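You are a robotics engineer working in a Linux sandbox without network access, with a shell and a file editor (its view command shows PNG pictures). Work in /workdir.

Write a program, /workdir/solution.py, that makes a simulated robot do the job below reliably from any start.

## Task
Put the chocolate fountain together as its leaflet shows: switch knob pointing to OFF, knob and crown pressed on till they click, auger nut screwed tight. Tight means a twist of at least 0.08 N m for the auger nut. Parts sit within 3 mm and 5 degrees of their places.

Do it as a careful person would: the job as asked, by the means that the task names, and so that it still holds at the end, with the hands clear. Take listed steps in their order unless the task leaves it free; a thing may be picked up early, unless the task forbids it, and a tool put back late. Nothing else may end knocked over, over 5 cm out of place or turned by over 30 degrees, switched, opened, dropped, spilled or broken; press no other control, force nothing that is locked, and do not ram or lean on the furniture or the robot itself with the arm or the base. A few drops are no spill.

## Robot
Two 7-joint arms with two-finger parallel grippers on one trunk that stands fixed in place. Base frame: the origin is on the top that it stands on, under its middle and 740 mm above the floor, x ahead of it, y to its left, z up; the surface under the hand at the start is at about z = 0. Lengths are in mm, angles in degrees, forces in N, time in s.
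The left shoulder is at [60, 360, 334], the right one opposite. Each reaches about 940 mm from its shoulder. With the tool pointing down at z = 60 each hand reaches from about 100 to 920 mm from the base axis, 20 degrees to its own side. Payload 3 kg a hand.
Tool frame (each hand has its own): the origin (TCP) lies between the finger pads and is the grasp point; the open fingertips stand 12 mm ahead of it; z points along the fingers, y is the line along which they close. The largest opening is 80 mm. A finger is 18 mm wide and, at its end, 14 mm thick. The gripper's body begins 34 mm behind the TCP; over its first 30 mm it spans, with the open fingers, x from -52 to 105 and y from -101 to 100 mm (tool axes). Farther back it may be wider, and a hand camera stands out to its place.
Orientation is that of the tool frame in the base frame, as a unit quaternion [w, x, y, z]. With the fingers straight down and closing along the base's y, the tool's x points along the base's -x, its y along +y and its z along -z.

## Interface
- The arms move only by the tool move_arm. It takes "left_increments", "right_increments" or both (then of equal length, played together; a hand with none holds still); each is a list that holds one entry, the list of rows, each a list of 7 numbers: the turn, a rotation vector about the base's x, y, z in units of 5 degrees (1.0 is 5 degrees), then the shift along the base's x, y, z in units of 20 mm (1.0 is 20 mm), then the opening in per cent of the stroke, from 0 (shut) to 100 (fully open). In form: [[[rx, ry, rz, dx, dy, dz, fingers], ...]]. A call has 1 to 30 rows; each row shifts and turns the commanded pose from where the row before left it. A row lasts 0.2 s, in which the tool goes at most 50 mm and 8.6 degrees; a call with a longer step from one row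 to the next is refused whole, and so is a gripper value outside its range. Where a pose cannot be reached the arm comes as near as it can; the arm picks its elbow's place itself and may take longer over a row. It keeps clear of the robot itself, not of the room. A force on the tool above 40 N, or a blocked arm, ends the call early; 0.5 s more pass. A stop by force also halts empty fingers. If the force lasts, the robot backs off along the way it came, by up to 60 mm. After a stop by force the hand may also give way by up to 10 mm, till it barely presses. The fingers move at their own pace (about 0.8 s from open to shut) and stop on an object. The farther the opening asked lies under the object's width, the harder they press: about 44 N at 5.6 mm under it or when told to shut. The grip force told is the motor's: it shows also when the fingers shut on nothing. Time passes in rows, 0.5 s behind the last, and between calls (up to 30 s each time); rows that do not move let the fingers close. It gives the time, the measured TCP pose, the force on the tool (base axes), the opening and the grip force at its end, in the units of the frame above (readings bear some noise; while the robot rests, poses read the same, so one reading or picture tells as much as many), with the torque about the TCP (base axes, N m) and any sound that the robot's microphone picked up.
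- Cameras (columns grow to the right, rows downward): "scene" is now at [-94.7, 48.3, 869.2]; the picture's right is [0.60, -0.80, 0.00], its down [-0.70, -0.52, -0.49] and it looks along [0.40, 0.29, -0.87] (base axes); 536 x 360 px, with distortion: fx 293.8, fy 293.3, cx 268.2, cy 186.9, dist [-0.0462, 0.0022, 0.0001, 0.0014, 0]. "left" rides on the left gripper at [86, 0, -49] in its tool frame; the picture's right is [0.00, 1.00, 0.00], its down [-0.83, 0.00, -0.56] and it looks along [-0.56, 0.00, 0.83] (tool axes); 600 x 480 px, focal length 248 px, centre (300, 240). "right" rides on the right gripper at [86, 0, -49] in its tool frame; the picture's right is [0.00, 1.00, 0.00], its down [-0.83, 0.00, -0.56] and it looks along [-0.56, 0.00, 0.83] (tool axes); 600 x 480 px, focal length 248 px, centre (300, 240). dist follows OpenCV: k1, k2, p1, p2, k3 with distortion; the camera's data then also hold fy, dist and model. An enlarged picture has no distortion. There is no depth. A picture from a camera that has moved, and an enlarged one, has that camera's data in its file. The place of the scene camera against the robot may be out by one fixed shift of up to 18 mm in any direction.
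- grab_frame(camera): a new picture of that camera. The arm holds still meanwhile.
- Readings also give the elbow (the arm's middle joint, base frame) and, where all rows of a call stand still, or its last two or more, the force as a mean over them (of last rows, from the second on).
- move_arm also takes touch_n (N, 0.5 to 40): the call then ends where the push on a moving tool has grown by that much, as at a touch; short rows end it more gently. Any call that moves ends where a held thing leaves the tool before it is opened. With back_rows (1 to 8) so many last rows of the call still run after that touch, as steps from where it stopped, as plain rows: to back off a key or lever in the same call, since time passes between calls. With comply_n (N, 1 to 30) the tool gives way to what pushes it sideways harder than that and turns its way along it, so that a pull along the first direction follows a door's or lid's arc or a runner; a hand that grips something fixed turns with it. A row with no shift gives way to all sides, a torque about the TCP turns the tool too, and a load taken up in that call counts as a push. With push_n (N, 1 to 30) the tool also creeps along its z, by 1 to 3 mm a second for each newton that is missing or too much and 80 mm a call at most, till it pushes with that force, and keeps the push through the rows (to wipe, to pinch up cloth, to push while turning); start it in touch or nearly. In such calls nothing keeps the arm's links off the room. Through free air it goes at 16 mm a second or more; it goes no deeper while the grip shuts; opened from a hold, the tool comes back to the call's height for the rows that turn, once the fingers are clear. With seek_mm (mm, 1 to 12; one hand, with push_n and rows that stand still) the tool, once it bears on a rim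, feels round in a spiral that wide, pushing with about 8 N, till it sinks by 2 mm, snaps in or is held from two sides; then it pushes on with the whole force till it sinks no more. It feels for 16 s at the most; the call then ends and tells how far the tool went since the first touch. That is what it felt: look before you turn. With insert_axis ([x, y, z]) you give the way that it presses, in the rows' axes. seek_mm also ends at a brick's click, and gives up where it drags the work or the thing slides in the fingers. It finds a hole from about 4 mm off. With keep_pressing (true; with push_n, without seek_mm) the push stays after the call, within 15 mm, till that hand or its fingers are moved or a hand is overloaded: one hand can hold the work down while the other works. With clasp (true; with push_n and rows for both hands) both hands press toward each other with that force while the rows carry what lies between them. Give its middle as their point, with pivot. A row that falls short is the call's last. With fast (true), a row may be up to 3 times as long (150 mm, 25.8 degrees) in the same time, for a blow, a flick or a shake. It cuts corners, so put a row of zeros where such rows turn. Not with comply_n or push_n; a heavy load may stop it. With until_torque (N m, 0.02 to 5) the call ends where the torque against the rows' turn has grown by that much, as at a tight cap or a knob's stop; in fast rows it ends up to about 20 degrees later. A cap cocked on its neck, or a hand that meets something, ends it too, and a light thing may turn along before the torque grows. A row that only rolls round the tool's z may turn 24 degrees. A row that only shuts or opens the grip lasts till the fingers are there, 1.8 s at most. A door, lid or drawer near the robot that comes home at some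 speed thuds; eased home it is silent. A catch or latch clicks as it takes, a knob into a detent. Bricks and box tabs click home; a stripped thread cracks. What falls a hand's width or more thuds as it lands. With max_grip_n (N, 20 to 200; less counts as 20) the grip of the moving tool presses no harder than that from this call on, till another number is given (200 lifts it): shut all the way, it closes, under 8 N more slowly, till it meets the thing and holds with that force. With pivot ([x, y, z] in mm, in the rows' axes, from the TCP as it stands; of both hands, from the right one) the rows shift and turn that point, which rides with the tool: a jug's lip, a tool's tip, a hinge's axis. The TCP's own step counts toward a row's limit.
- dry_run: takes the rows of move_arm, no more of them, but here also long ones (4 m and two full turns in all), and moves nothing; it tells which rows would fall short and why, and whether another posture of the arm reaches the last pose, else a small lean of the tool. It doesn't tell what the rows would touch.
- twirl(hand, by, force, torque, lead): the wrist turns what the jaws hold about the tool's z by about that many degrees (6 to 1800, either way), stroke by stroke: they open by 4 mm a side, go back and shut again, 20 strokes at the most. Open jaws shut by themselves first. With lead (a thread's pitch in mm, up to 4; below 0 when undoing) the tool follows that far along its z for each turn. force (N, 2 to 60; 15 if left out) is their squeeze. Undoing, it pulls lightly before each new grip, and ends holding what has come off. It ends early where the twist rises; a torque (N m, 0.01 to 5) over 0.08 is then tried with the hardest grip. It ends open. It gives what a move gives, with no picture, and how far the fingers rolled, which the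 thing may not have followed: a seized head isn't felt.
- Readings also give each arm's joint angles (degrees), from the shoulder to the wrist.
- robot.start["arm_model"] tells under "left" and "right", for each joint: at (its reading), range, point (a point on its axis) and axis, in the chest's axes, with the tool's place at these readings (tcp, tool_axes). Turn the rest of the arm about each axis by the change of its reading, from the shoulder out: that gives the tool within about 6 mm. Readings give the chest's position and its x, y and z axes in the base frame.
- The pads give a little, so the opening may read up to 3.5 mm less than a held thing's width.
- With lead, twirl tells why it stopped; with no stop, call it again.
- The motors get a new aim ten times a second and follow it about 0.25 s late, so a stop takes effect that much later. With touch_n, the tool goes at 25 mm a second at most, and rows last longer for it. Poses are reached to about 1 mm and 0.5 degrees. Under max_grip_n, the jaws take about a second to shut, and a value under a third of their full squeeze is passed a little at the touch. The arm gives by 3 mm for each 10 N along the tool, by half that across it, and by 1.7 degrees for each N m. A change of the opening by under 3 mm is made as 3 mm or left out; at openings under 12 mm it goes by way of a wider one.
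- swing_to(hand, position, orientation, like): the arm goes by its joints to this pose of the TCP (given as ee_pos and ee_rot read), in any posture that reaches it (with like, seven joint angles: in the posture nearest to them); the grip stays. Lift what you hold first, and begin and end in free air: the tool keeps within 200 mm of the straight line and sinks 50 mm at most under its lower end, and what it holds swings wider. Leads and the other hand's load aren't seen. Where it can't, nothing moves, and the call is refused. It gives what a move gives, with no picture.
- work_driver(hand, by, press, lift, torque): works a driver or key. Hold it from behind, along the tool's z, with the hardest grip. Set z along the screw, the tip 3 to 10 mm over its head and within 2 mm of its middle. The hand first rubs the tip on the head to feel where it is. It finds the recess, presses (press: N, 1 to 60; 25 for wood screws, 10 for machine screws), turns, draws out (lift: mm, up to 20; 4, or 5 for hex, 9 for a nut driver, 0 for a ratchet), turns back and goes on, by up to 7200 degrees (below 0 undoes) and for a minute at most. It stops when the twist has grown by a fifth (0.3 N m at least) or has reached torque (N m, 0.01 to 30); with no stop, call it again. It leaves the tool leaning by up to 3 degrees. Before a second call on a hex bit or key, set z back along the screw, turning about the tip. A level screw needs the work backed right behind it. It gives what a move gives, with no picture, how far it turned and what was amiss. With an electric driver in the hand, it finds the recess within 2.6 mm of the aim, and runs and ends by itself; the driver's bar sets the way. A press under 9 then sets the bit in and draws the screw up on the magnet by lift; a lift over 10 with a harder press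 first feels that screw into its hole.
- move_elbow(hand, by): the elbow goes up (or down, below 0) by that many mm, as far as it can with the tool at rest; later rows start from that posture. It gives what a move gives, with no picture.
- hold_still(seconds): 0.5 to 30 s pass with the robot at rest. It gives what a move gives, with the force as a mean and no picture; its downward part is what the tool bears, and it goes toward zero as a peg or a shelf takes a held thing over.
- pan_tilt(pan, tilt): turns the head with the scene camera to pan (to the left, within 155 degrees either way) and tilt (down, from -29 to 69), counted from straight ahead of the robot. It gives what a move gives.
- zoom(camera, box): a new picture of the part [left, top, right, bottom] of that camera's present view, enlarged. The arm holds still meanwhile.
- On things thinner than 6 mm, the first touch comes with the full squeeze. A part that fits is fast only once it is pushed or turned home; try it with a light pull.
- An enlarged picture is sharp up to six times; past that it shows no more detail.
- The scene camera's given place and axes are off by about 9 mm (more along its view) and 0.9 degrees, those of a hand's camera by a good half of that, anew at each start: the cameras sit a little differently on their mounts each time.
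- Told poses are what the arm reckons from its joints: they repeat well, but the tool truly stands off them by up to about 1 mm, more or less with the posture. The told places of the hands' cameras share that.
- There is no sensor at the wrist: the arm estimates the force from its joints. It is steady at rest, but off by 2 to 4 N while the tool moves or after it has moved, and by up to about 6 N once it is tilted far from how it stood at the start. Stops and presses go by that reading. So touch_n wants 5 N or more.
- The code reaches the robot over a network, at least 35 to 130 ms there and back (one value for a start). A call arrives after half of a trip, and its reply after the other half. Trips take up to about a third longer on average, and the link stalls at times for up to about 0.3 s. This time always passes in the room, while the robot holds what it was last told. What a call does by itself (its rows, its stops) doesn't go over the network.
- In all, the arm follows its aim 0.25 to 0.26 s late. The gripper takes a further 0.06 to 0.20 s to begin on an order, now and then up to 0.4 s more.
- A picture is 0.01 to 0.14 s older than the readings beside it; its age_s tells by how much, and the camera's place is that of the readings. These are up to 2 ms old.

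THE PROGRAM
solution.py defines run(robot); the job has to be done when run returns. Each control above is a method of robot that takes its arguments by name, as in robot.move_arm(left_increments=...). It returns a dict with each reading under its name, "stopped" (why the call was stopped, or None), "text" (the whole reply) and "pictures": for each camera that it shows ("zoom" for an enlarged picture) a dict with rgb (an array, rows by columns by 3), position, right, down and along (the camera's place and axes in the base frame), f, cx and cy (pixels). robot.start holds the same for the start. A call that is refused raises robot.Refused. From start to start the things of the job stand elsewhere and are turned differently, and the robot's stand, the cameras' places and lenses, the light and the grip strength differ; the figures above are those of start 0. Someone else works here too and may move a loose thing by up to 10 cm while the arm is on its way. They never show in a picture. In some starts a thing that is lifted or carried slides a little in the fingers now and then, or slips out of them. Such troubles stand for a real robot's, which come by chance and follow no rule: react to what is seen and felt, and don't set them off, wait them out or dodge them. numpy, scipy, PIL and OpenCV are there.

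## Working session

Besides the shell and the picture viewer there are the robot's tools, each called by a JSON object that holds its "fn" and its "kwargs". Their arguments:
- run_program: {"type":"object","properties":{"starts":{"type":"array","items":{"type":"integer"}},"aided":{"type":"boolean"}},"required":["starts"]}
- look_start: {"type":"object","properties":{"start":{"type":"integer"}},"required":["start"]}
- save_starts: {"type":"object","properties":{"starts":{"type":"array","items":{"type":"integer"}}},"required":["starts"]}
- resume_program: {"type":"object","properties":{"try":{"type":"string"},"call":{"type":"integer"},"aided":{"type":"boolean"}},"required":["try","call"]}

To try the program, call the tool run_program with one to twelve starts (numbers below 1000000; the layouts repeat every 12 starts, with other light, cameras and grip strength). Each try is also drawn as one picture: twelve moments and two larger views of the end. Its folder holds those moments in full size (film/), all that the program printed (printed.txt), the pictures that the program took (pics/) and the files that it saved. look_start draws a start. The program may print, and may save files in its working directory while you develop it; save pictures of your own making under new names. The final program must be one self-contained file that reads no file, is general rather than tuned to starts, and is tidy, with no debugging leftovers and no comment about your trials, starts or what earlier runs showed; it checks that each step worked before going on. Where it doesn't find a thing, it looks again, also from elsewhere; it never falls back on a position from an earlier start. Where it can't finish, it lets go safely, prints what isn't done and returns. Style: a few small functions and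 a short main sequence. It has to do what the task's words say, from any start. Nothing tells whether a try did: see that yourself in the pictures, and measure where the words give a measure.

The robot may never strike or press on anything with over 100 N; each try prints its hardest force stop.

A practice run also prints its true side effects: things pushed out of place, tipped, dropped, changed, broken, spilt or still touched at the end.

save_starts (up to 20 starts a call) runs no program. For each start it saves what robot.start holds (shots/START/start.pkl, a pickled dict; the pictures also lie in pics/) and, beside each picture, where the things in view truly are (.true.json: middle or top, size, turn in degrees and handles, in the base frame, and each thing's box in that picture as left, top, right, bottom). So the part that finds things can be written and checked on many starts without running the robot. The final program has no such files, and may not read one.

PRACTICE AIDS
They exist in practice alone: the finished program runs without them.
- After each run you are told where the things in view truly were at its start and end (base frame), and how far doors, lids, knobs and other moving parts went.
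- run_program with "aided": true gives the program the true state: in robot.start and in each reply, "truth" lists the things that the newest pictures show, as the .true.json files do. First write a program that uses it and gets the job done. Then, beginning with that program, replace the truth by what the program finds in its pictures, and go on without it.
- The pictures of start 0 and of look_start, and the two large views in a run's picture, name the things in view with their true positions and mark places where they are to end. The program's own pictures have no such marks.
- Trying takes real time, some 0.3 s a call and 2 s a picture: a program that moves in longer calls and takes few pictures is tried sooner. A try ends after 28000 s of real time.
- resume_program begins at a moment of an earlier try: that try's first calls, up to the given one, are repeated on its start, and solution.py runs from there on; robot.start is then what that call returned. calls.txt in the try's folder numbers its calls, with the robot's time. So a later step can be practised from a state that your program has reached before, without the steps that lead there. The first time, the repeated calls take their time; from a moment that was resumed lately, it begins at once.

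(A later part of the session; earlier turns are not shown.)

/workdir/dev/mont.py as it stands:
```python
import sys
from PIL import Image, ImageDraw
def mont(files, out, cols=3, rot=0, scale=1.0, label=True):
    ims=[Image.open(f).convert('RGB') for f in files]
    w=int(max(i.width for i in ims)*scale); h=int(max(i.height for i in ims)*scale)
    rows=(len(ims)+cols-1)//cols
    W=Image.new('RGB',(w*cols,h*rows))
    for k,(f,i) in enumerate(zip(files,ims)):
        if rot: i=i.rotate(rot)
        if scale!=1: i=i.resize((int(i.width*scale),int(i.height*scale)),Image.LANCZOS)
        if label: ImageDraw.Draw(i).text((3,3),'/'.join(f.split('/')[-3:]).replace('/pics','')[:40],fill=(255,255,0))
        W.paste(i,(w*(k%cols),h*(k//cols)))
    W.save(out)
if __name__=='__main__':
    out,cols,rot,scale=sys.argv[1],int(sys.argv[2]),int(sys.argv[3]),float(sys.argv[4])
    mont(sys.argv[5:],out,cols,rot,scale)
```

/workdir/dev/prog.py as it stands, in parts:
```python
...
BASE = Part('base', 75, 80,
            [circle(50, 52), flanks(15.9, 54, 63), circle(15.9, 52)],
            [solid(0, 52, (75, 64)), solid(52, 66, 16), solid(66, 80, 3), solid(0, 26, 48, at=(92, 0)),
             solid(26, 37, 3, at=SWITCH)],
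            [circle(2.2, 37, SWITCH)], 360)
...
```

View /workdir/v/m.png

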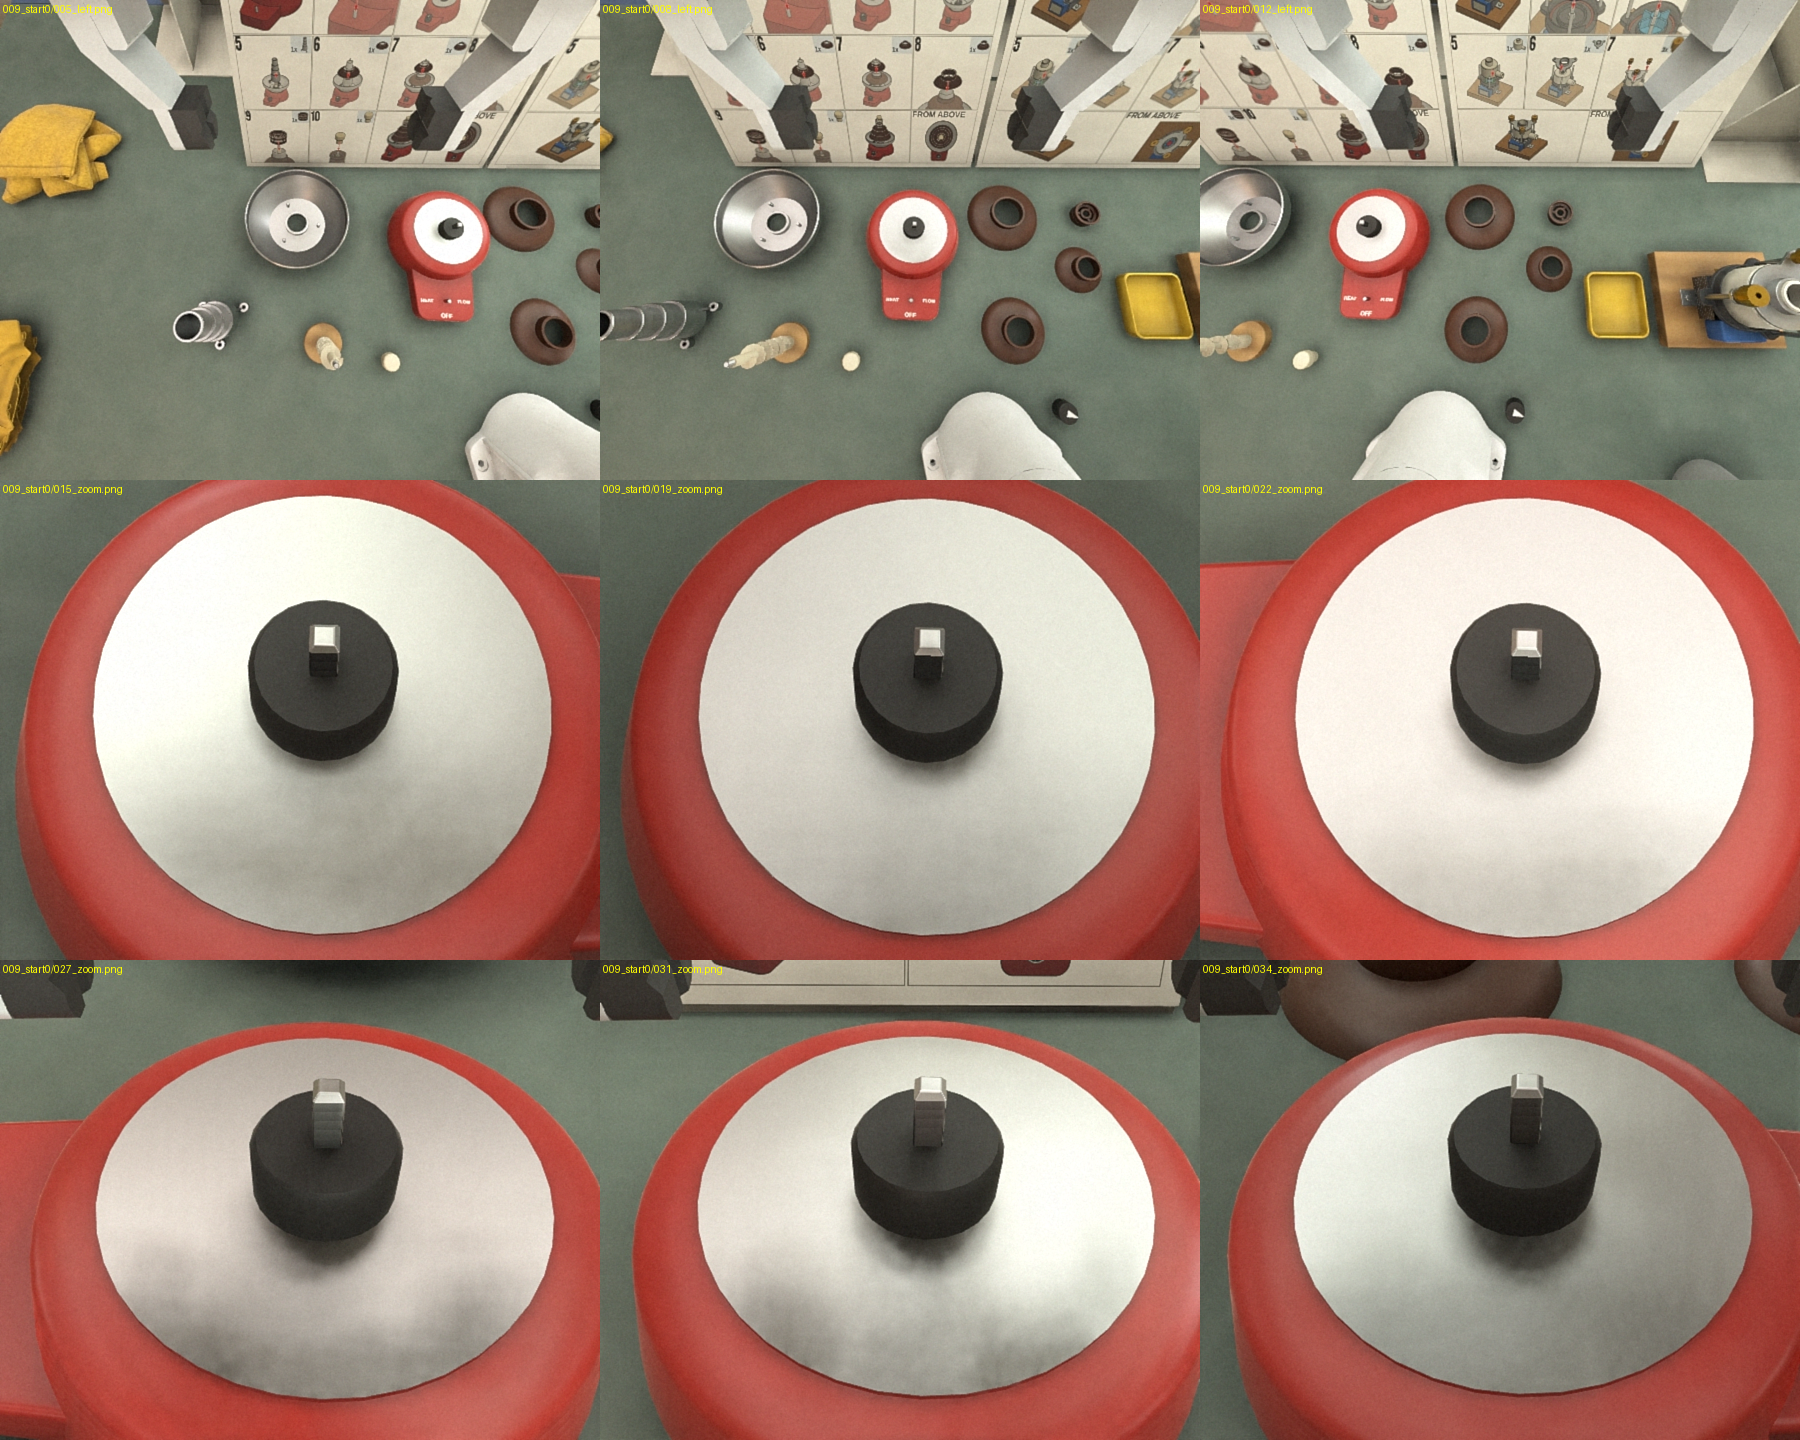

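{"fn": "run_program", "kwargs": {"starts": [13,14,15,16,17,18,19,20,21,22,23], "aided": true}}

```text
start 13: the program ran to its end; ended at 36 s after 28 calls; force stops 0; side effects: none; picture: runs/010_start13/film.png
truly, at the start (base frame, mm): fountain base middle [345.0, 480.0, 40.0], turned -94.0 degrees; steel basin middle [385.0, 690.0, 22.0], turned -65.0 degrees; auger middle [223.0, 688.0, 79.0], turned -52.0 degrees; tower middle [121.0, 655.0, 65.0], turned -57.0 degrees; large tier middle [400.0, 310.0, 13.0], turned -90.0 degrees; medium tier middle [269.0, 330.0, 13.0], turned -95.0 degrees; small tier middle [310.0, 195.0, 12.0], turned -90.0 degrees; switch knob middle [170.0, 248.0, 9.0], turned 8.0 degrees; crown middle [416.0, 200.0, 9.0], turned -81.0 degrees; auger nut middle [185.0, 471.0, 12.0], turned -77.0 degrees; pump leaflet middle [589.0, 140.0, 133.0], turned -90.0 degrees; drying stand middle [223.0, 688.0, 12.0], turned -72.0 degrees; thumb nut middle [309.0, -76.0, 123.0], turned -90.0 degrees; thumb nut middle [265.0, 1.0, 123.0], turned -90.0 degrees; prize wheel leaflet middle [675.0, -187.0, 133.0], turned 0.0 degrees; clamp ring middle [265.0, -39.0, 116.0], turned -90.0 degrees
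truly, at the end (base frame, mm): fountain base middle [313.0, 526.0, 40.0], turned -94.0 degrees; steel basin middle [385.0, 690.0, 22.0], turned -65.0 degrees; auger middle [223.0, 688.0, 79.0], turned -52.0 degrees; tower middle [121.0, 655.0, 65.0], turned -57.0 degrees; large tier middle [400.0, 310.0, 13.0], turned -90.0 degrees; medium tier middle [269.0, 330.0, 13.0], turned -95.0 degrees; small tier middle [310.0, 195.0, 12.0], turned -90.0 degrees; switch knob middle [170.0, 248.0, 9.0], turned 8.0 degrees; crown middle [416.0, 200.0, 9.0], turned -81.0 degrees; auger nut middle [185.0, 471.0, 12.0], turned -77.0 degrees; fountain leaflet middle [589.0, 570.0, 133.0], turned -90.0 degrees; drying stand middle [223.0, 688.0, 12.0], turned -72.0 degrees; thumb nut middle [309.0, -76.0, 123.0], turned -90.0 degrees; thumb nut middle [221.0, -76.0, 123.0], turned -90.0 degrees; clamp ring middle [265.0, -39.0, 116.0], turned -90.0 degrees; pump housing middle [265.0, -67.0, 97.0], turned -90.0 degrees
t 35.4 calls 28

start 14: the program ran to its end; ended at 35 s after 28 calls; force stops 0; side effects: none; picture: runs/010_start14/film.png
truly, at the start (base frame, mm): fountain base middle [357.0, 466.0, 40.0], turned -89.0 degrees; steel basin middle [385.0, 690.0, 22.0], turned -65.0 degrees; auger middle [219.0, 636.0, 79.0], turned -93.0 degrees; tower middle [367.0, 831.0, 65.0], turned -39.0 degrees; large tier middle [400.0, 310.0, 13.0], turned -90.0 degrees; medium tier middle [208.0, 315.0, 13.0], turned -103.0 degrees; small tier middle [310.0, 195.0, 12.0], turned -90.0 degrees; switch knob middle [208.0, 216.0, 9.0], turned -46.0 degrees; crown middle [449.0, 160.0, 9.0], turned -75.0 degrees; pump leaflet middle [589.0, 140.0,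 133.0], turned -90.0 degrees; fountain leaflet middle [589.0, 570.0, 133.0], turned -90.0 degrees; prize wheel leaflet middle [675.0, -187.0, 133.0], turned 0.0 degrees; drying stand middle [219.0, 636.0, 12.0], turned -113.0 degrees; thumb nut middle [309.0, -76.0, 123.0], turned -90.0 degrees; feeder leaflet middle [791.0, 320.0, 133.0], turned 90.0 degrees; thumb nut middle [265.0, 1.0, 123.0], turned -90.0 degrees
truly, at the end (base frame, mm): fountain base middle [357.0, 466.0, 40.0], turned -89.0 degrees; steel basin middle [385.0, 690.0, 22.0], turned -65.0 degrees; auger middle [219.0, 636.0, 79.0], turned -93.0 degrees; tower middle [367.0, 831.0, 65.0], turned -39.0 degrees; large tier middle [400.0, 310.0, 13.0], turned -90.0 degrees; medium tier middle [208.0, 315.0, 13.0], turned -103.0 degrees; small tier middle [310.0, 195.0, 12.0], turned -90.0 degrees; switch knob middle [208.0, 216.0, 9.0], turned -46.0 degrees; crown middle [449.0, 160.0, 9.0], turned -75.0 degrees; auger nut middle [172.0, 499.0, 12.0], turned -71.0 degrees; fountain leaflet middle [589.0, 570.0, 133.0], turned -90.0 degrees; drying stand middle [219.0, 636.0, 12.0], turned -113.0 degrees; thumb nut middle [309.0, -76.0, 123.0], turned -90.0 degrees; thumb nut middle [221.0, -76.0, 123.0], turned -90.0 degrees; clamp ring middle [265.0, -39.0, 116.0], turned -90.0 degrees; pump leaflet middle [589.0, 140.0, 133.0], turned -90.0 degrees
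t 34.4 calls 28

start 15: the program ran to its end; ended at 34 s after 28 calls; force stops 0; side effects: none; picture: runs/010_start15/film.png
truly, at the start (base frame, mm): fountain base middle [357.0, 477.0, 40.0], turned -96.0 degrees; steel basin middle [385.0, 690.0, 22.0], turned -65.0 degrees; auger middle [174.0, 642.0, 79.0], turned -59.0 degrees; tower middle [133.0, 739.0, 65.0], turned -3.0 degrees; large tier middle [400.0, 310.0, 13.0], turned -90.0 degrees; medium tier middle [215.0, 317.0, 13.0], turned -82.0 degrees; small tier middle [310.0, 195.0, 12.0], turned -90.0 degrees; switch knob middle [100.0, 240.0, 9.0], turned 0.0 degrees; crown middle [439.0, 185.0, 9.0], turned -76.0 degrees; auger nut middle [189.0, 508.0, 12.0], turned -119.0 degrees; pump leaflet middle [589.0, 140.0, 133.0], turned -90.0 degrees; thumb nut middle [309.0, -76.0, 123.0], turned -90.0 degrees; drying stand middle [174.0, 642.0, 12.0], turned -79.0 degrees; thumb nut middle [265.0, 1.0, 123.0], turned -90.0 degrees; prize wheel leaflet middle [675.0, -186.0, 133.0], turned 0.0 degrees; clamp ring middle [265.0, -39.0, 116.0], turned -90.0 degrees
truly, at the end (base frame, mm): fountain base middle [357.0, 477.0, 40.0], turned -96.0 degrees; steel basin middle [385.0, 690.0, 22.0], turned -65.0 degrees; auger middle [174.0, 642.0, 79.0], turned -59.0 degrees; large tier middle [400.0, 310.0, 13.0], turned -90.0 degrees; medium tier middle [215.0, 317.0, 13.0], turned -82.0 degrees; small tier middle [310.0, 195.0, 12.0], turned -90.0 degrees; switch knob middle [100.0, 240.0, 9.0], turned 0.0 degrees; crown middle [439.0, 185.0, 9.0], turned -76.0 degrees; auger nut middle [189.0, 508.0, 12.0], turned -119.0 degrees; fountain leaflet middle [589.0,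 570.0, 133.0], turned -90.0 degrees; drying stand middle [174.0, 642.0, 12.0], turned -79.0 degrees; thumb nut middle [309.0, -76.0, 123.0], turned -90.0 degrees; thumb nut middle [221.0, -76.0, 123.0], turned -90.0 degrees; clamp ring middle [265.0, -39.0, 116.0], turned -90.0 degrees; pump leaflet middle [589.0, 140.0, 133.0], turned -90.0 degrees; pump housing middle [265.0, -67.0, 97.0], turned -90.0 degrees
t 34.4 calls 28

start 16: the program ran to its end; ended at 35 s after 28 calls; force stops 0; side effects: none; picture: runs/010_start16/film.png
truly, at the start (base frame, mm): fountain base middle [351.0, 479.0, 40.0], turned -96.0 degrees; steel basin middle [385.0, 690.0, 22.0], turned -65.0 degrees; auger middle [233.0, 641.0, 79.0], turned -64.0 degrees; tower middle [140.0, 680.0, 65.0], turned -16.0 degrees; large tier middle [400.0, 310.0, 13.0], turned -90.0 degrees; medium tier middle [263.0, 315.0, 13.0], turned -80.0 degrees; small tier middle [310.0, 195.0, 12.0], turned -90.0 degrees; switch knob middle [168.0, 284.0, 9.0], turned -39.0 degrees; crown middle [446.0, 157.0, 9.0], turned -67.0 degrees; auger nut middle [194.0, 560.0, 12.0], turned -106.0 degrees; pump leaflet middle [589.0, 140.0, 133.0], turned -90.0 degrees; thumb nut middle [265.0, 1.0, 123.0], turned -90.0 degrees; thumb nut middle [309.0, -76.0, 123.0], turned -90.0 degrees; fountain leaflet middle [589.0, 570.0, 133.0], turned -90.0 degrees; drying stand middle [233.0, 641.0, 12.0], turned -84.0 degrees; clamp ring middle [265.0, -39.0, 116.0], turned -90.0 degrees
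truly, at the end (base frame, mm): fountain base middle [295.0, 467.0, 40.0], turned -94.0 degrees; steel basin middle [385.0, 690.0, 22.0], turned -65.0 degrees; auger middle [233.0, 641.0, 79.0], turned -64.0 degrees; tower middle [140.0, 680.0, 65.0], turned -16.0 degrees; large tier middle [400.0, 310.0, 13.0], turned -90.0 degrees; medium tier middle [263.0, 315.0, 13.0], turned -80.0 degrees; small tier middle [310.0, 195.0, 12.0], turned -90.0 degrees; switch knob middle [168.0, 284.0, 9.0], turned -39.0 degrees; crown middle [446.0, 157.0, 9.0], turned -67.0 degrees; auger nut middle [194.0, 560.0, 12.0], turned -106.0 degrees; fountain leaflet middle [589.0, 570.0, 133.0], turned -90.0 degrees; drying stand middle [233.0, 641.0, 12.0], turned -84.0 degrees; thumb nut middle [309.0, -76.0, 123.0], turned -90.0 degrees; thumb nut middle [221.0, -76.0, 123.0], turned -90.0 degrees; clamp ring middle [265.0, -39.0, 116.0], turned -90.0 degrees; pump housing middle [265.0, -67.0, 97.0], turned -90.0 degrees
t 34.5 calls 28

start 17: the program ran to its end; ended at 35 s after 28 calls; force stops 0; side effects: none; picture: runs/010_start17/film.png
truly, at the start (base frame, mm): fountain base middle [355.0, 470.0, 40.0], turned -87.0 degrees; steel basin middle [385.0, 690.0, 22.0], turned -65.0 degrees; tower middle [314.0, 837.0, 65.0], turned -57.0 degrees; large tier middle [400.0, 310.0, 13.0], turned -90.0 degrees; medium tier middle [258.0, 305.0, 13.0], turned -85.0 degrees; small tier middle [310.0, 195.0, 12.0], turned -90.0 degrees; switch knob middle [133.0, 256.0, 9.0], turned -13.0 degrees; crown middle [391.0, 209.0, 9.0], turned -82.0 degrees; pump leaflet middle [589.0, 140.0, 133.0], turned -90.0 degrees; fountain leaflet middle [589.0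, 570.0, 133.0], turned -90.0 degrees; thumb nut middle [309.0, -76.0, 123.0], turned -90.0 degrees; thumb nut middle [265.0, 1.0, 123.0], turned -90.0 degrees; clamp ring middle [265.0, -39.0, 116.0], turned -90.0 degrees; prize wheel leaflet middle [675.0, -186.0, 133.0], turned 0.0 degrees; pump housing middle [265.0, -67.0, 97.0], turned -90.0 degrees; feeder leaflet middle [791.0, 320.0, 133.0], turned 90.0 degrees
truly, at the end (base frame, mm): fountain base middle [355.0, 470.0, 40.0], turned -87.0 degrees; steel basin middle [385.0, 690.0, 22.0], turned -65.0 degrees; auger middle [192.0, 629.0, 79.0], turned -78.0 degrees; large tier middle [400.0, 310.0, 13.0], turned -90.0 degrees; medium tier middle [258.0, 305.0, 13.0], turned -85.0 degrees; small tier middle [310.0, 195.0, 12.0], turned -90.0 degrees; switch knob middle [133.0, 256.0, 9.0], turned -13.0 degrees; crown middle [391.0, 209.0, 9.0], turned -82.0 degrees; auger nut middle [190.0, 501.0, 12.0], turned -107.0 degrees; fountain leaflet middle [589.0, 570.0, 133.0], turned -90.0 degrees; drying stand middle [192.0, 629.0, 12.0], turned -98.0 degrees; thumb nut middle [309.0, -76.0, 123.0], turned -90.0 degrees; thumb nut middle [221.0, -76.0, 123.0], turned -90.0 degrees; clamp ring middle [265.0, -39.0, 116.0], turned -90.0 degrees; pump leaflet middle [589.0, 140.0, 133.0], turned -90.0 degrees; pump housing middle [265.0, -67.0, 97.0], turned -90.0 degrees
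t 34.4 calls 28

start 18: the program ran to its end; ended at 35 s after 28 calls; force stops 0; side effects: none; picture: runs/010_start18/film.png
truly, at the start (base frame, mm): fountain base middle [353.0, 481.0, 40.0], turned -94.0 degrees; steel basin middle [385.0, 690.0, 22.0], turned -65.0 degrees; auger middle [217.0, 645.0, 79.0], turned -66.0 degrees; tower middle [155.0, 745.0, 65.0], turned -5.0 degrees; large tier middle [400.0, 310.0, 13.0], turned -90.0 degrees; medium tier middle [260.0, 299.0, 13.0], turned -89.0 degrees; small tier middle [310.0, 195.0, 12.0], turned -90.0 degrees; switch knob middle [139.0, 257.0, 9.0], turned -24.0 degrees; crown middle [408.0, 203.0, 9.0], turned -92.0 degrees; auger nut middle [171.0, 430.0, 12.0], turned -95.0 degrees; thumb nut middle [309.0, -76.0, 123.0], turned -90.0 degrees; pump leaflet middle [589.0, 140.0, 133.0], turned -90.0 degrees; thumb nut middle [265.0, 1.0, 123.0], turned -90.0 degrees; clamp ring middle [265.0, -39.0, 116.0], turned -90.0 degrees; pump housing middle [265.0, -67.0, 97.0], turned -90.0 degrees; thumb nut middle [221.0, -76.0, 123.0], turned -90.0 degrees
truly, at the end (base frame, mm): fountain base middle [353.0, 481.0, 40.0], turned -94.0 degrees; steel basin middle [385.0, 690.0, 22.0], turned -65.0 degrees; auger middle [217.0, 645.0, 79.0], turned -66.0 degrees; large tier middle [400.0, 310.0, 13.0], turned -90.0 degrees; medium tier middle [260.0, 299.0, 13.0], turned -89.0 degrees; small tier middle [310.0, 195.0, 12.0], turned -90.0 degrees; switch knob middle [139.0, 257.0, 9.0], turned -24.0 degrees; crown middle [408.0, 203.0, 9.0], turned -92.0 degrees; auger nut middle [171.0, 430.0, 12.0], turned -95.0 degrees; fountain leaflet middle [589.0, 570.0,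 133.0], turned -90.0 degrees; drying stand middle [217.0, 645.0, 12.0], turned -86.0 degrees; thumb nut middle [309.0, -76.0, 123.0], turned -90.0 degrees; thumb nut middle [221.0, -76.0, 123.0], turned -90.0 degrees; clamp ring middle [265.0, -39.0, 116.0], turned -90.0 degrees; pump housing middle [265.0, -67.0, 97.0], turned -90.0 degrees; pump leaflet middle [589.0, 140.0, 133.0], turned -90.0 degrees
t 35.2 calls 28

start 19: the program ran to its end; ended at 35 s after 28 calls; force stops 0; side effects: none; picture: runs/010_start19/film.png
truly, at the start (base frame, mm): fountain base middle [337.0, 490.0, 40.0], turned -90.0 degrees; steel basin middle [385.0, 690.0, 22.0], turned -65.0 degrees; auger middle [220.0, 659.0, 79.0], turned -71.0 degrees; tower middle [116.0, 635.0, 65.0], turned -36.0 degrees; large tier middle [386.0, 336.0, 13.0], turned -92.0 degrees; medium tier middle [195.0, 337.0, 13.0], turned -87.0 degrees; small tier middle [301.0, 214.0, 12.0], turned -96.0 degrees; switch knob middle [135.0, 210.0, 9.0], turned -33.0 degrees; crown middle [418.0, 232.0, 9.0], turned -108.0 degrees; auger nut middle [198.0, 523.0, 12.0], turned -85.0 degrees; thumb nut middle [309.0, -76.0, 123.0], turned -90.0 degrees; pump leaflet middle [589.0, 140.0, 133.0], turned -90.0 degrees; thumb nut middle [265.0, 1.0, 123.0], turned -90.0 degrees; clamp ring middle [265.0, -39.0, 116.0], turned -90.0 degrees; pump housing middle [265.0, -67.0, 97.0], turned -90.0 degrees; thumb nut middle [221.0, -76.0, 123.0], turned -90.0 degrees
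truly, at the end (base frame, mm): fountain base middle [337.0, 490.0, 40.0], turned -90.0 degrees; steel basin middle [385.0, 690.0, 22.0], turned -65.0 degrees; auger middle [220.0, 659.0, 79.0], turned -71.0 degrees; tower middle [116.0, 635.0, 65.0], turned -36.0 degrees; large tier middle [386.0, 336.0, 13.0], turned -92.0 degrees; medium tier middle [195.0, 337.0, 13.0], turned -87.0 degrees; small tier middle [301.0, 214.0, 12.0], turned -96.0 degrees; switch knob middle [135.0, 210.0, 9.0], turned -33.0 degrees; crown middle [418.0, 232.0, 9.0], turned -108.0 degrees; auger nut middle [198.0, 523.0, 12.0], turned -85.0 degrees; fountain leaflet middle [589.0, 570.0, 133.0], turned -90.0 degrees; drying stand middle [220.0, 659.0, 12.0], turned -91.0 degrees; thumb nut middle [309.0, -76.0, 123.0], turned -90.0 degrees; thumb nut middle [221.0, -76.0, 123.0], turned -90.0 degrees; clamp ring middle [265.0, -39.0, 116.0], turned -90.0 degrees; pump housing middle [265.0, -67.0, 97.0], turned -90.0 degrees
t 35.0 calls 28

start 20: the program ran to its end; ended at 34 s after 32 calls; force stops 0; side effects: none; picture: runs/010_start20/film.png
truly, at the start (base frame, mm): fountain base middle [316.0, 471.0, 40.0], turned -91.0 degrees; steel basin middle [385.0, 690.0, 22.0], turned -65.0 degrees; auger middle [181.0, 654.0, 79.0], turned -81.0 degrees; tower middle [202.0, 754.0, 65.0], turned -71.0 degrees; large tier middle [404.0, 312.0, 13.0], turned -94.0 degrees; medium tier middle [250.0, 327.0, 13.0], turned -90.0 degrees; small tier middle [310.0, 195.0, 12.0], turned -90.0 degrees; switch knob middle [126.0, 226.0, 9.0], turned -22.0 degrees; crown middle [392.0, 152.0, 9.0], turned -55.0 degrees; auger nut middle [205.0, 581.0, 12.0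], turned -103.0 degrees; pump leaflet middle [589.0, 140.0, 133.0], turned -90.0 degrees; thumb nut middle [309.0, -76.0, 123.0], turned -90.0 degrees; thumb nut middle [265.0, 1.0, 123.0], turned -90.0 degrees; drying stand middle [181.0, 654.0, 12.0], turned -101.0 degrees; clamp ring middle [265.0, -39.0, 116.0], turned -90.0 degrees; pump housing middle [265.0, -67.0, 97.0], turned -90.0 degrees
truly, at the end (base frame, mm): fountain base middle [316.0, 471.0, 40.0], turned -91.0 degrees; steel basin middle [385.0, 690.0, 22.0], turned -65.0 degrees; auger middle [181.0, 654.0, 79.0], turned -81.0 degrees; tower middle [202.0, 754.0, 65.0], turned -71.0 degrees; large tier middle [404.0, 312.0, 13.0], turned -94.0 degrees; medium tier middle [250.0, 327.0, 13.0], turned -90.0 degrees; small tier middle [310.0, 195.0, 12.0], turned -90.0 degrees; switch knob middle [126.0, 226.0, 9.0], turned -22.0 degrees; crown middle [392.0, 152.0, 9.0], turned -55.0 degrees; auger nut middle [205.0, 581.0, 12.0], turned -103.0 degrees; fountain leaflet middle [589.0, 570.0, 133.0], turned -90.0 degrees; drying stand middle [181.0, 654.0, 12.0], turned -101.0 degrees; thumb nut middle [309.0, -76.0, 123.0], turned -90.0 degrees; thumb nut middle [221.0, -76.0, 123.0], turned -90.0 degrees; clamp ring middle [265.0, -39.0, 116.0], turned -90.0 degrees; pump housing middle [265.0, -67.0, 97.0], turned -90.0 degrees
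[20] swing_to REFUSED it found no way there; nothing moved
route it found no way there; nothing moved
[21] swing_to REFUSED it found no way there; nothing moved
route it found no way there; nothing moved
[22] swing_to REFUSED it found no way there; nothing moved
route it found no way there; nothing moved
[23] swing_to REFUSED it found no way there; nothing moved
route it found no way there; nothing moved
t 34.3 calls 32

start 21: the program ran to its end; ended at 34 s after 28 calls; force stops 0; side effects: none; picture: runs/010_start21/film.png
truly, at the start (base frame, mm): fountain base middle [352.0, 480.0, 40.0], turned -91.0 degrees; steel basin middle [386.0, 692.0, 22.0], turned -68.0 degrees; auger middle [215.0, 649.0, 79.0], turned -76.0 degrees; tower middle [202.0, 794.0, 65.0], turned -52.0 degrees; large tier middle [400.0, 312.0, 13.0], turned -94.0 degrees; medium tier middle [232.0, 315.0, 13.0], turned -77.0 degrees; small tier middle [310.0, 195.0, 12.0], turned -90.0 degrees; switch knob middle [215.0, 218.0, 9.0], turned -48.0 degrees; crown middle [439.0, 192.0, 9.0], turned -95.0 degrees; auger nut middle [154.0, 492.0, 12.0], turned -67.0 degrees; pump leaflet middle [589.0, 140.0, 133.0], turned -90.0 degrees; thumb nut middle [309.0, -76.0, 123.0], turned -90.0 degrees; thumb nut middle [265.0, 1.0, 123.0], turned -90.0 degrees; clamp ring middle [265.0, -39.0, 116.0], turned -90.0 degrees; coin trap middle [265.0, -50.0, 86.0], turned -90.0 degrees; pump housing middle [265.0, -67.0, 97.0], turned -90.0 degrees
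truly, at the end (base frame, mm): fountain base middle [352.0, 480.0, 40.0], turned -91.0 degrees; steel basin middle [386.0, 692.0, 22.0], turned -68.0 degrees; auger middle [215.0, 649.0, 79.0], turned -76.0 degrees; large tier middle [400.0, 312.0, 13.0], turned -94.0 degrees; medium tier middle [232.0, 315.0, 13.0], turned -77.0 degrees; small tier middle [310.0, 195.0, 12.0], turned -90.0 degrees; switch knob middle [215.0, 218.0, 9.0], turned -48.0 degrees; crown middle [439.0, 192.0, 9.0], turned -95.0 degrees; auger nut middle [154.0, 492.0, 12.0], turned -67.0 degrees; fountain leaflet middle [589.0, 570.0, 133.0], turned -90.0 degrees; drying stand middle [215.0, 649.0, 12.0], turned -96.0 degrees; thumb nut middle [309.0, -76.0, 123.0], turned -90.0 degrees; thumb nut middle [221.0, -76.0, 123.0], turned -90.0 degrees; clamp ring middle [265.0, -39.0, 116.0], turned -90.0 degrees; pump housing middle [265.0, -67.0, 97.0], turned -90.0 degrees; pump leaflet middle [589.0, 140.0, 133.0], turned -90.0 degrees
t 34.4 calls 28

start 22: the program ran to its end; ended at 38 s after 28 calls; force stops 0; side effects: none; picture: runs/010_start22/film.png
truly, at the start (base frame, mm): fountain base middle [355.0, 476.0, 40.0], turned -85.0 degrees; steel basin middle [381.0, 703.0, 22.0], turned -72.0 degrees; auger middle [146.0, 596.0, 79.0], turned -46.0 degrees; tower middle [234.0, 812.0, 65.0], turned -17.0 degrees; large tier middle [400.0, 310.0, 13.0], turned -90.0 degrees; medium tier middle [234.0, 307.0, 13.0], turned -102.0 degrees; small tier middle [310.0, 195.0, 12.0], turned -90.0 degrees; switch knob middle [163.0, 190.0, 9.0], turned -35.0 degrees; crown middle [440.0, 188.0, 9.0], turned -73.0 degrees; auger nut middle [221.0,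 619.0, 12.0], turned -89.0 degrees; pump leaflet middle [589.0, 140.0, 133.0], turned -90.0 degrees; prize wheel leaflet middle [675.0, -186.0, 133.0], turned 0.0 degrees; thumb nut middle [309.0, -76.0, 123.0], turned -90.0 degrees; drying stand middle [146.0, 596.0, 12.0], turned -66.0 degrees; thumb nut middle [265.0, 1.0, 123.0], turned -90.0 degrees; clamp ring middle [265.0, -39.0, 116.0], turned -90.0 degrees
truly, at the end (base frame, mm): fountain base middle [355.0, 476.0, 40.0], turned -85.0 degrees; steel basin middle [381.0, 703.0, 22.0], turned -72.0 degrees; auger middle [146.0, 596.0, 79.0], turned -46.0 degrees; large tier middle [400.0, 310.0, 13.0], turned -90.0 degrees; medium tier middle [234.0, 307.0, 13.0], turned -102.0 degrees; small tier middle [310.0, 195.0, 12.0], turned -90.0 degrees; switch knob middle [163.0, 190.0, 9.0], turned -35.0 degrees; crown middle [440.0, 188.0, 9.0], turned -73.0 degrees; auger nut middle [221.0, 619.0, 12.0], turned -89.0 degrees; fountain leaflet middle [589.0, 570.0, 133.0], turned -90.0 degrees; drying stand middle [146.0, 596.0, 12.0], turned -66.0 degrees; thumb nut middle [309.0, -76.0, 123.0], turned -90.0 degrees; thumb nut middle [221.0, -76.0, 123.0], turned -90.0 degrees; clamp ring middle [265.0, -39.0, 116.0], turned -90.0 degrees; pump leaflet middle [589.0, 140.0, 133.0], turned -90.0 degrees; pump housing middle [265.0, -67.0, 97.0], turned -90.0 degrees
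t 37.5 calls 28

start 23: the program ran to its end; ended at 36 s after 28 calls; force stops 0; side effects: none; picture: runs/010_start23/film.png
truly, at the start (base frame, mm): fountain base middle [355.0, 481.0, 40.0], turned -89.0 degrees; steel basin middle [385.0, 690.0, 22.0], turned -65.0 degrees; auger middle [147.0, 621.0, 79.0], turned -42.0 degrees; tower middle [221.0, 766.0, 65.0], turned -42.0 degrees; large tier middle [389.0, 316.0, 13.0], turned -85.0 degrees; medium tier middle [221.0, 333.0, 13.0], turned -98.0 degrees; small tier middle [310.0, 195.0, 12.0], turned -90.0 degrees; switch knob middle [231.0, 196.0, 9.0], turned 4.0 degrees; crown middle [403.0, 138.0, 9.0], turned -91.0 degrees; auger nut middle [174.0, 524.0, 12.0], turned -102.0 degrees; pump leaflet middle [589.0, 140.0, 133.0], turned -90.0 degrees; drying stand middle [147.0, 621.0, 12.0], turned -62.0 degrees; thumb nut middle [309.0, -76.0, 123.0], turned -90.0 degrees; thumb nut middle [265.0, 1.0, 123.0], turned -90.0 degrees; clamp ring middle [265.0, -39.0, 116.0], turned -90.0 degrees; pump housing middle [265.0, -67.0, 97.0], turned -90.0 degrees
truly, at the end (base frame, mm): fountain base middle [355.0, 481.0, 40.0], turned -89.0 degrees; steel basin middle [385.0, 690.0, 22.0], turned -65.0 degrees; auger middle [147.0, 621.0, 79.0], turned -42.0 degrees; tower middle [221.0, 766.0, 65.0], turned -42.0 degrees; large tier middle [389.0, 316.0, 13.0], turned -85.0 degrees; medium tier middle [221.0, 333.0, 13.0], turned -98.0 degrees; small tier middle [310.0, 195.0, 12.0], turned -90.0 degrees; switch knob middle [231.0, 196.0, 9.0], turned 4.0 degrees; crown middle [403.0, 138.0, 9.0], turned -91.0 degrees; auger nut middle [174.0, 524.0, 12.0], turned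 -102.0 degrees; fountain leaflet middle [589.0, 570.0, 133.0], turned -90.0 degrees; drying stand middle [147.0, 621.0, 12.0], turned -62.0 degrees; thumb nut middle [309.0, -76.0, 123.0], turned -90.0 degrees; thumb nut middle [221.0, -76.0, 123.0], turned -90.0 degrees; clamp ring middle [265.0, -39.0, 116.0], turned -90.0 degrees; pump housing middle [265.0, -67.0, 97.0], turned -90.0 degrees
t 35.6 calls 28
```

```bash
cd /workdir && python3 dev/mont.py v/m.png 4 180 0.8 $(for d in runs/009_start0 runs/010_*; do ls $d/pics/*_left.png | sed -n 3p; done)
```

```text
(no output)
```

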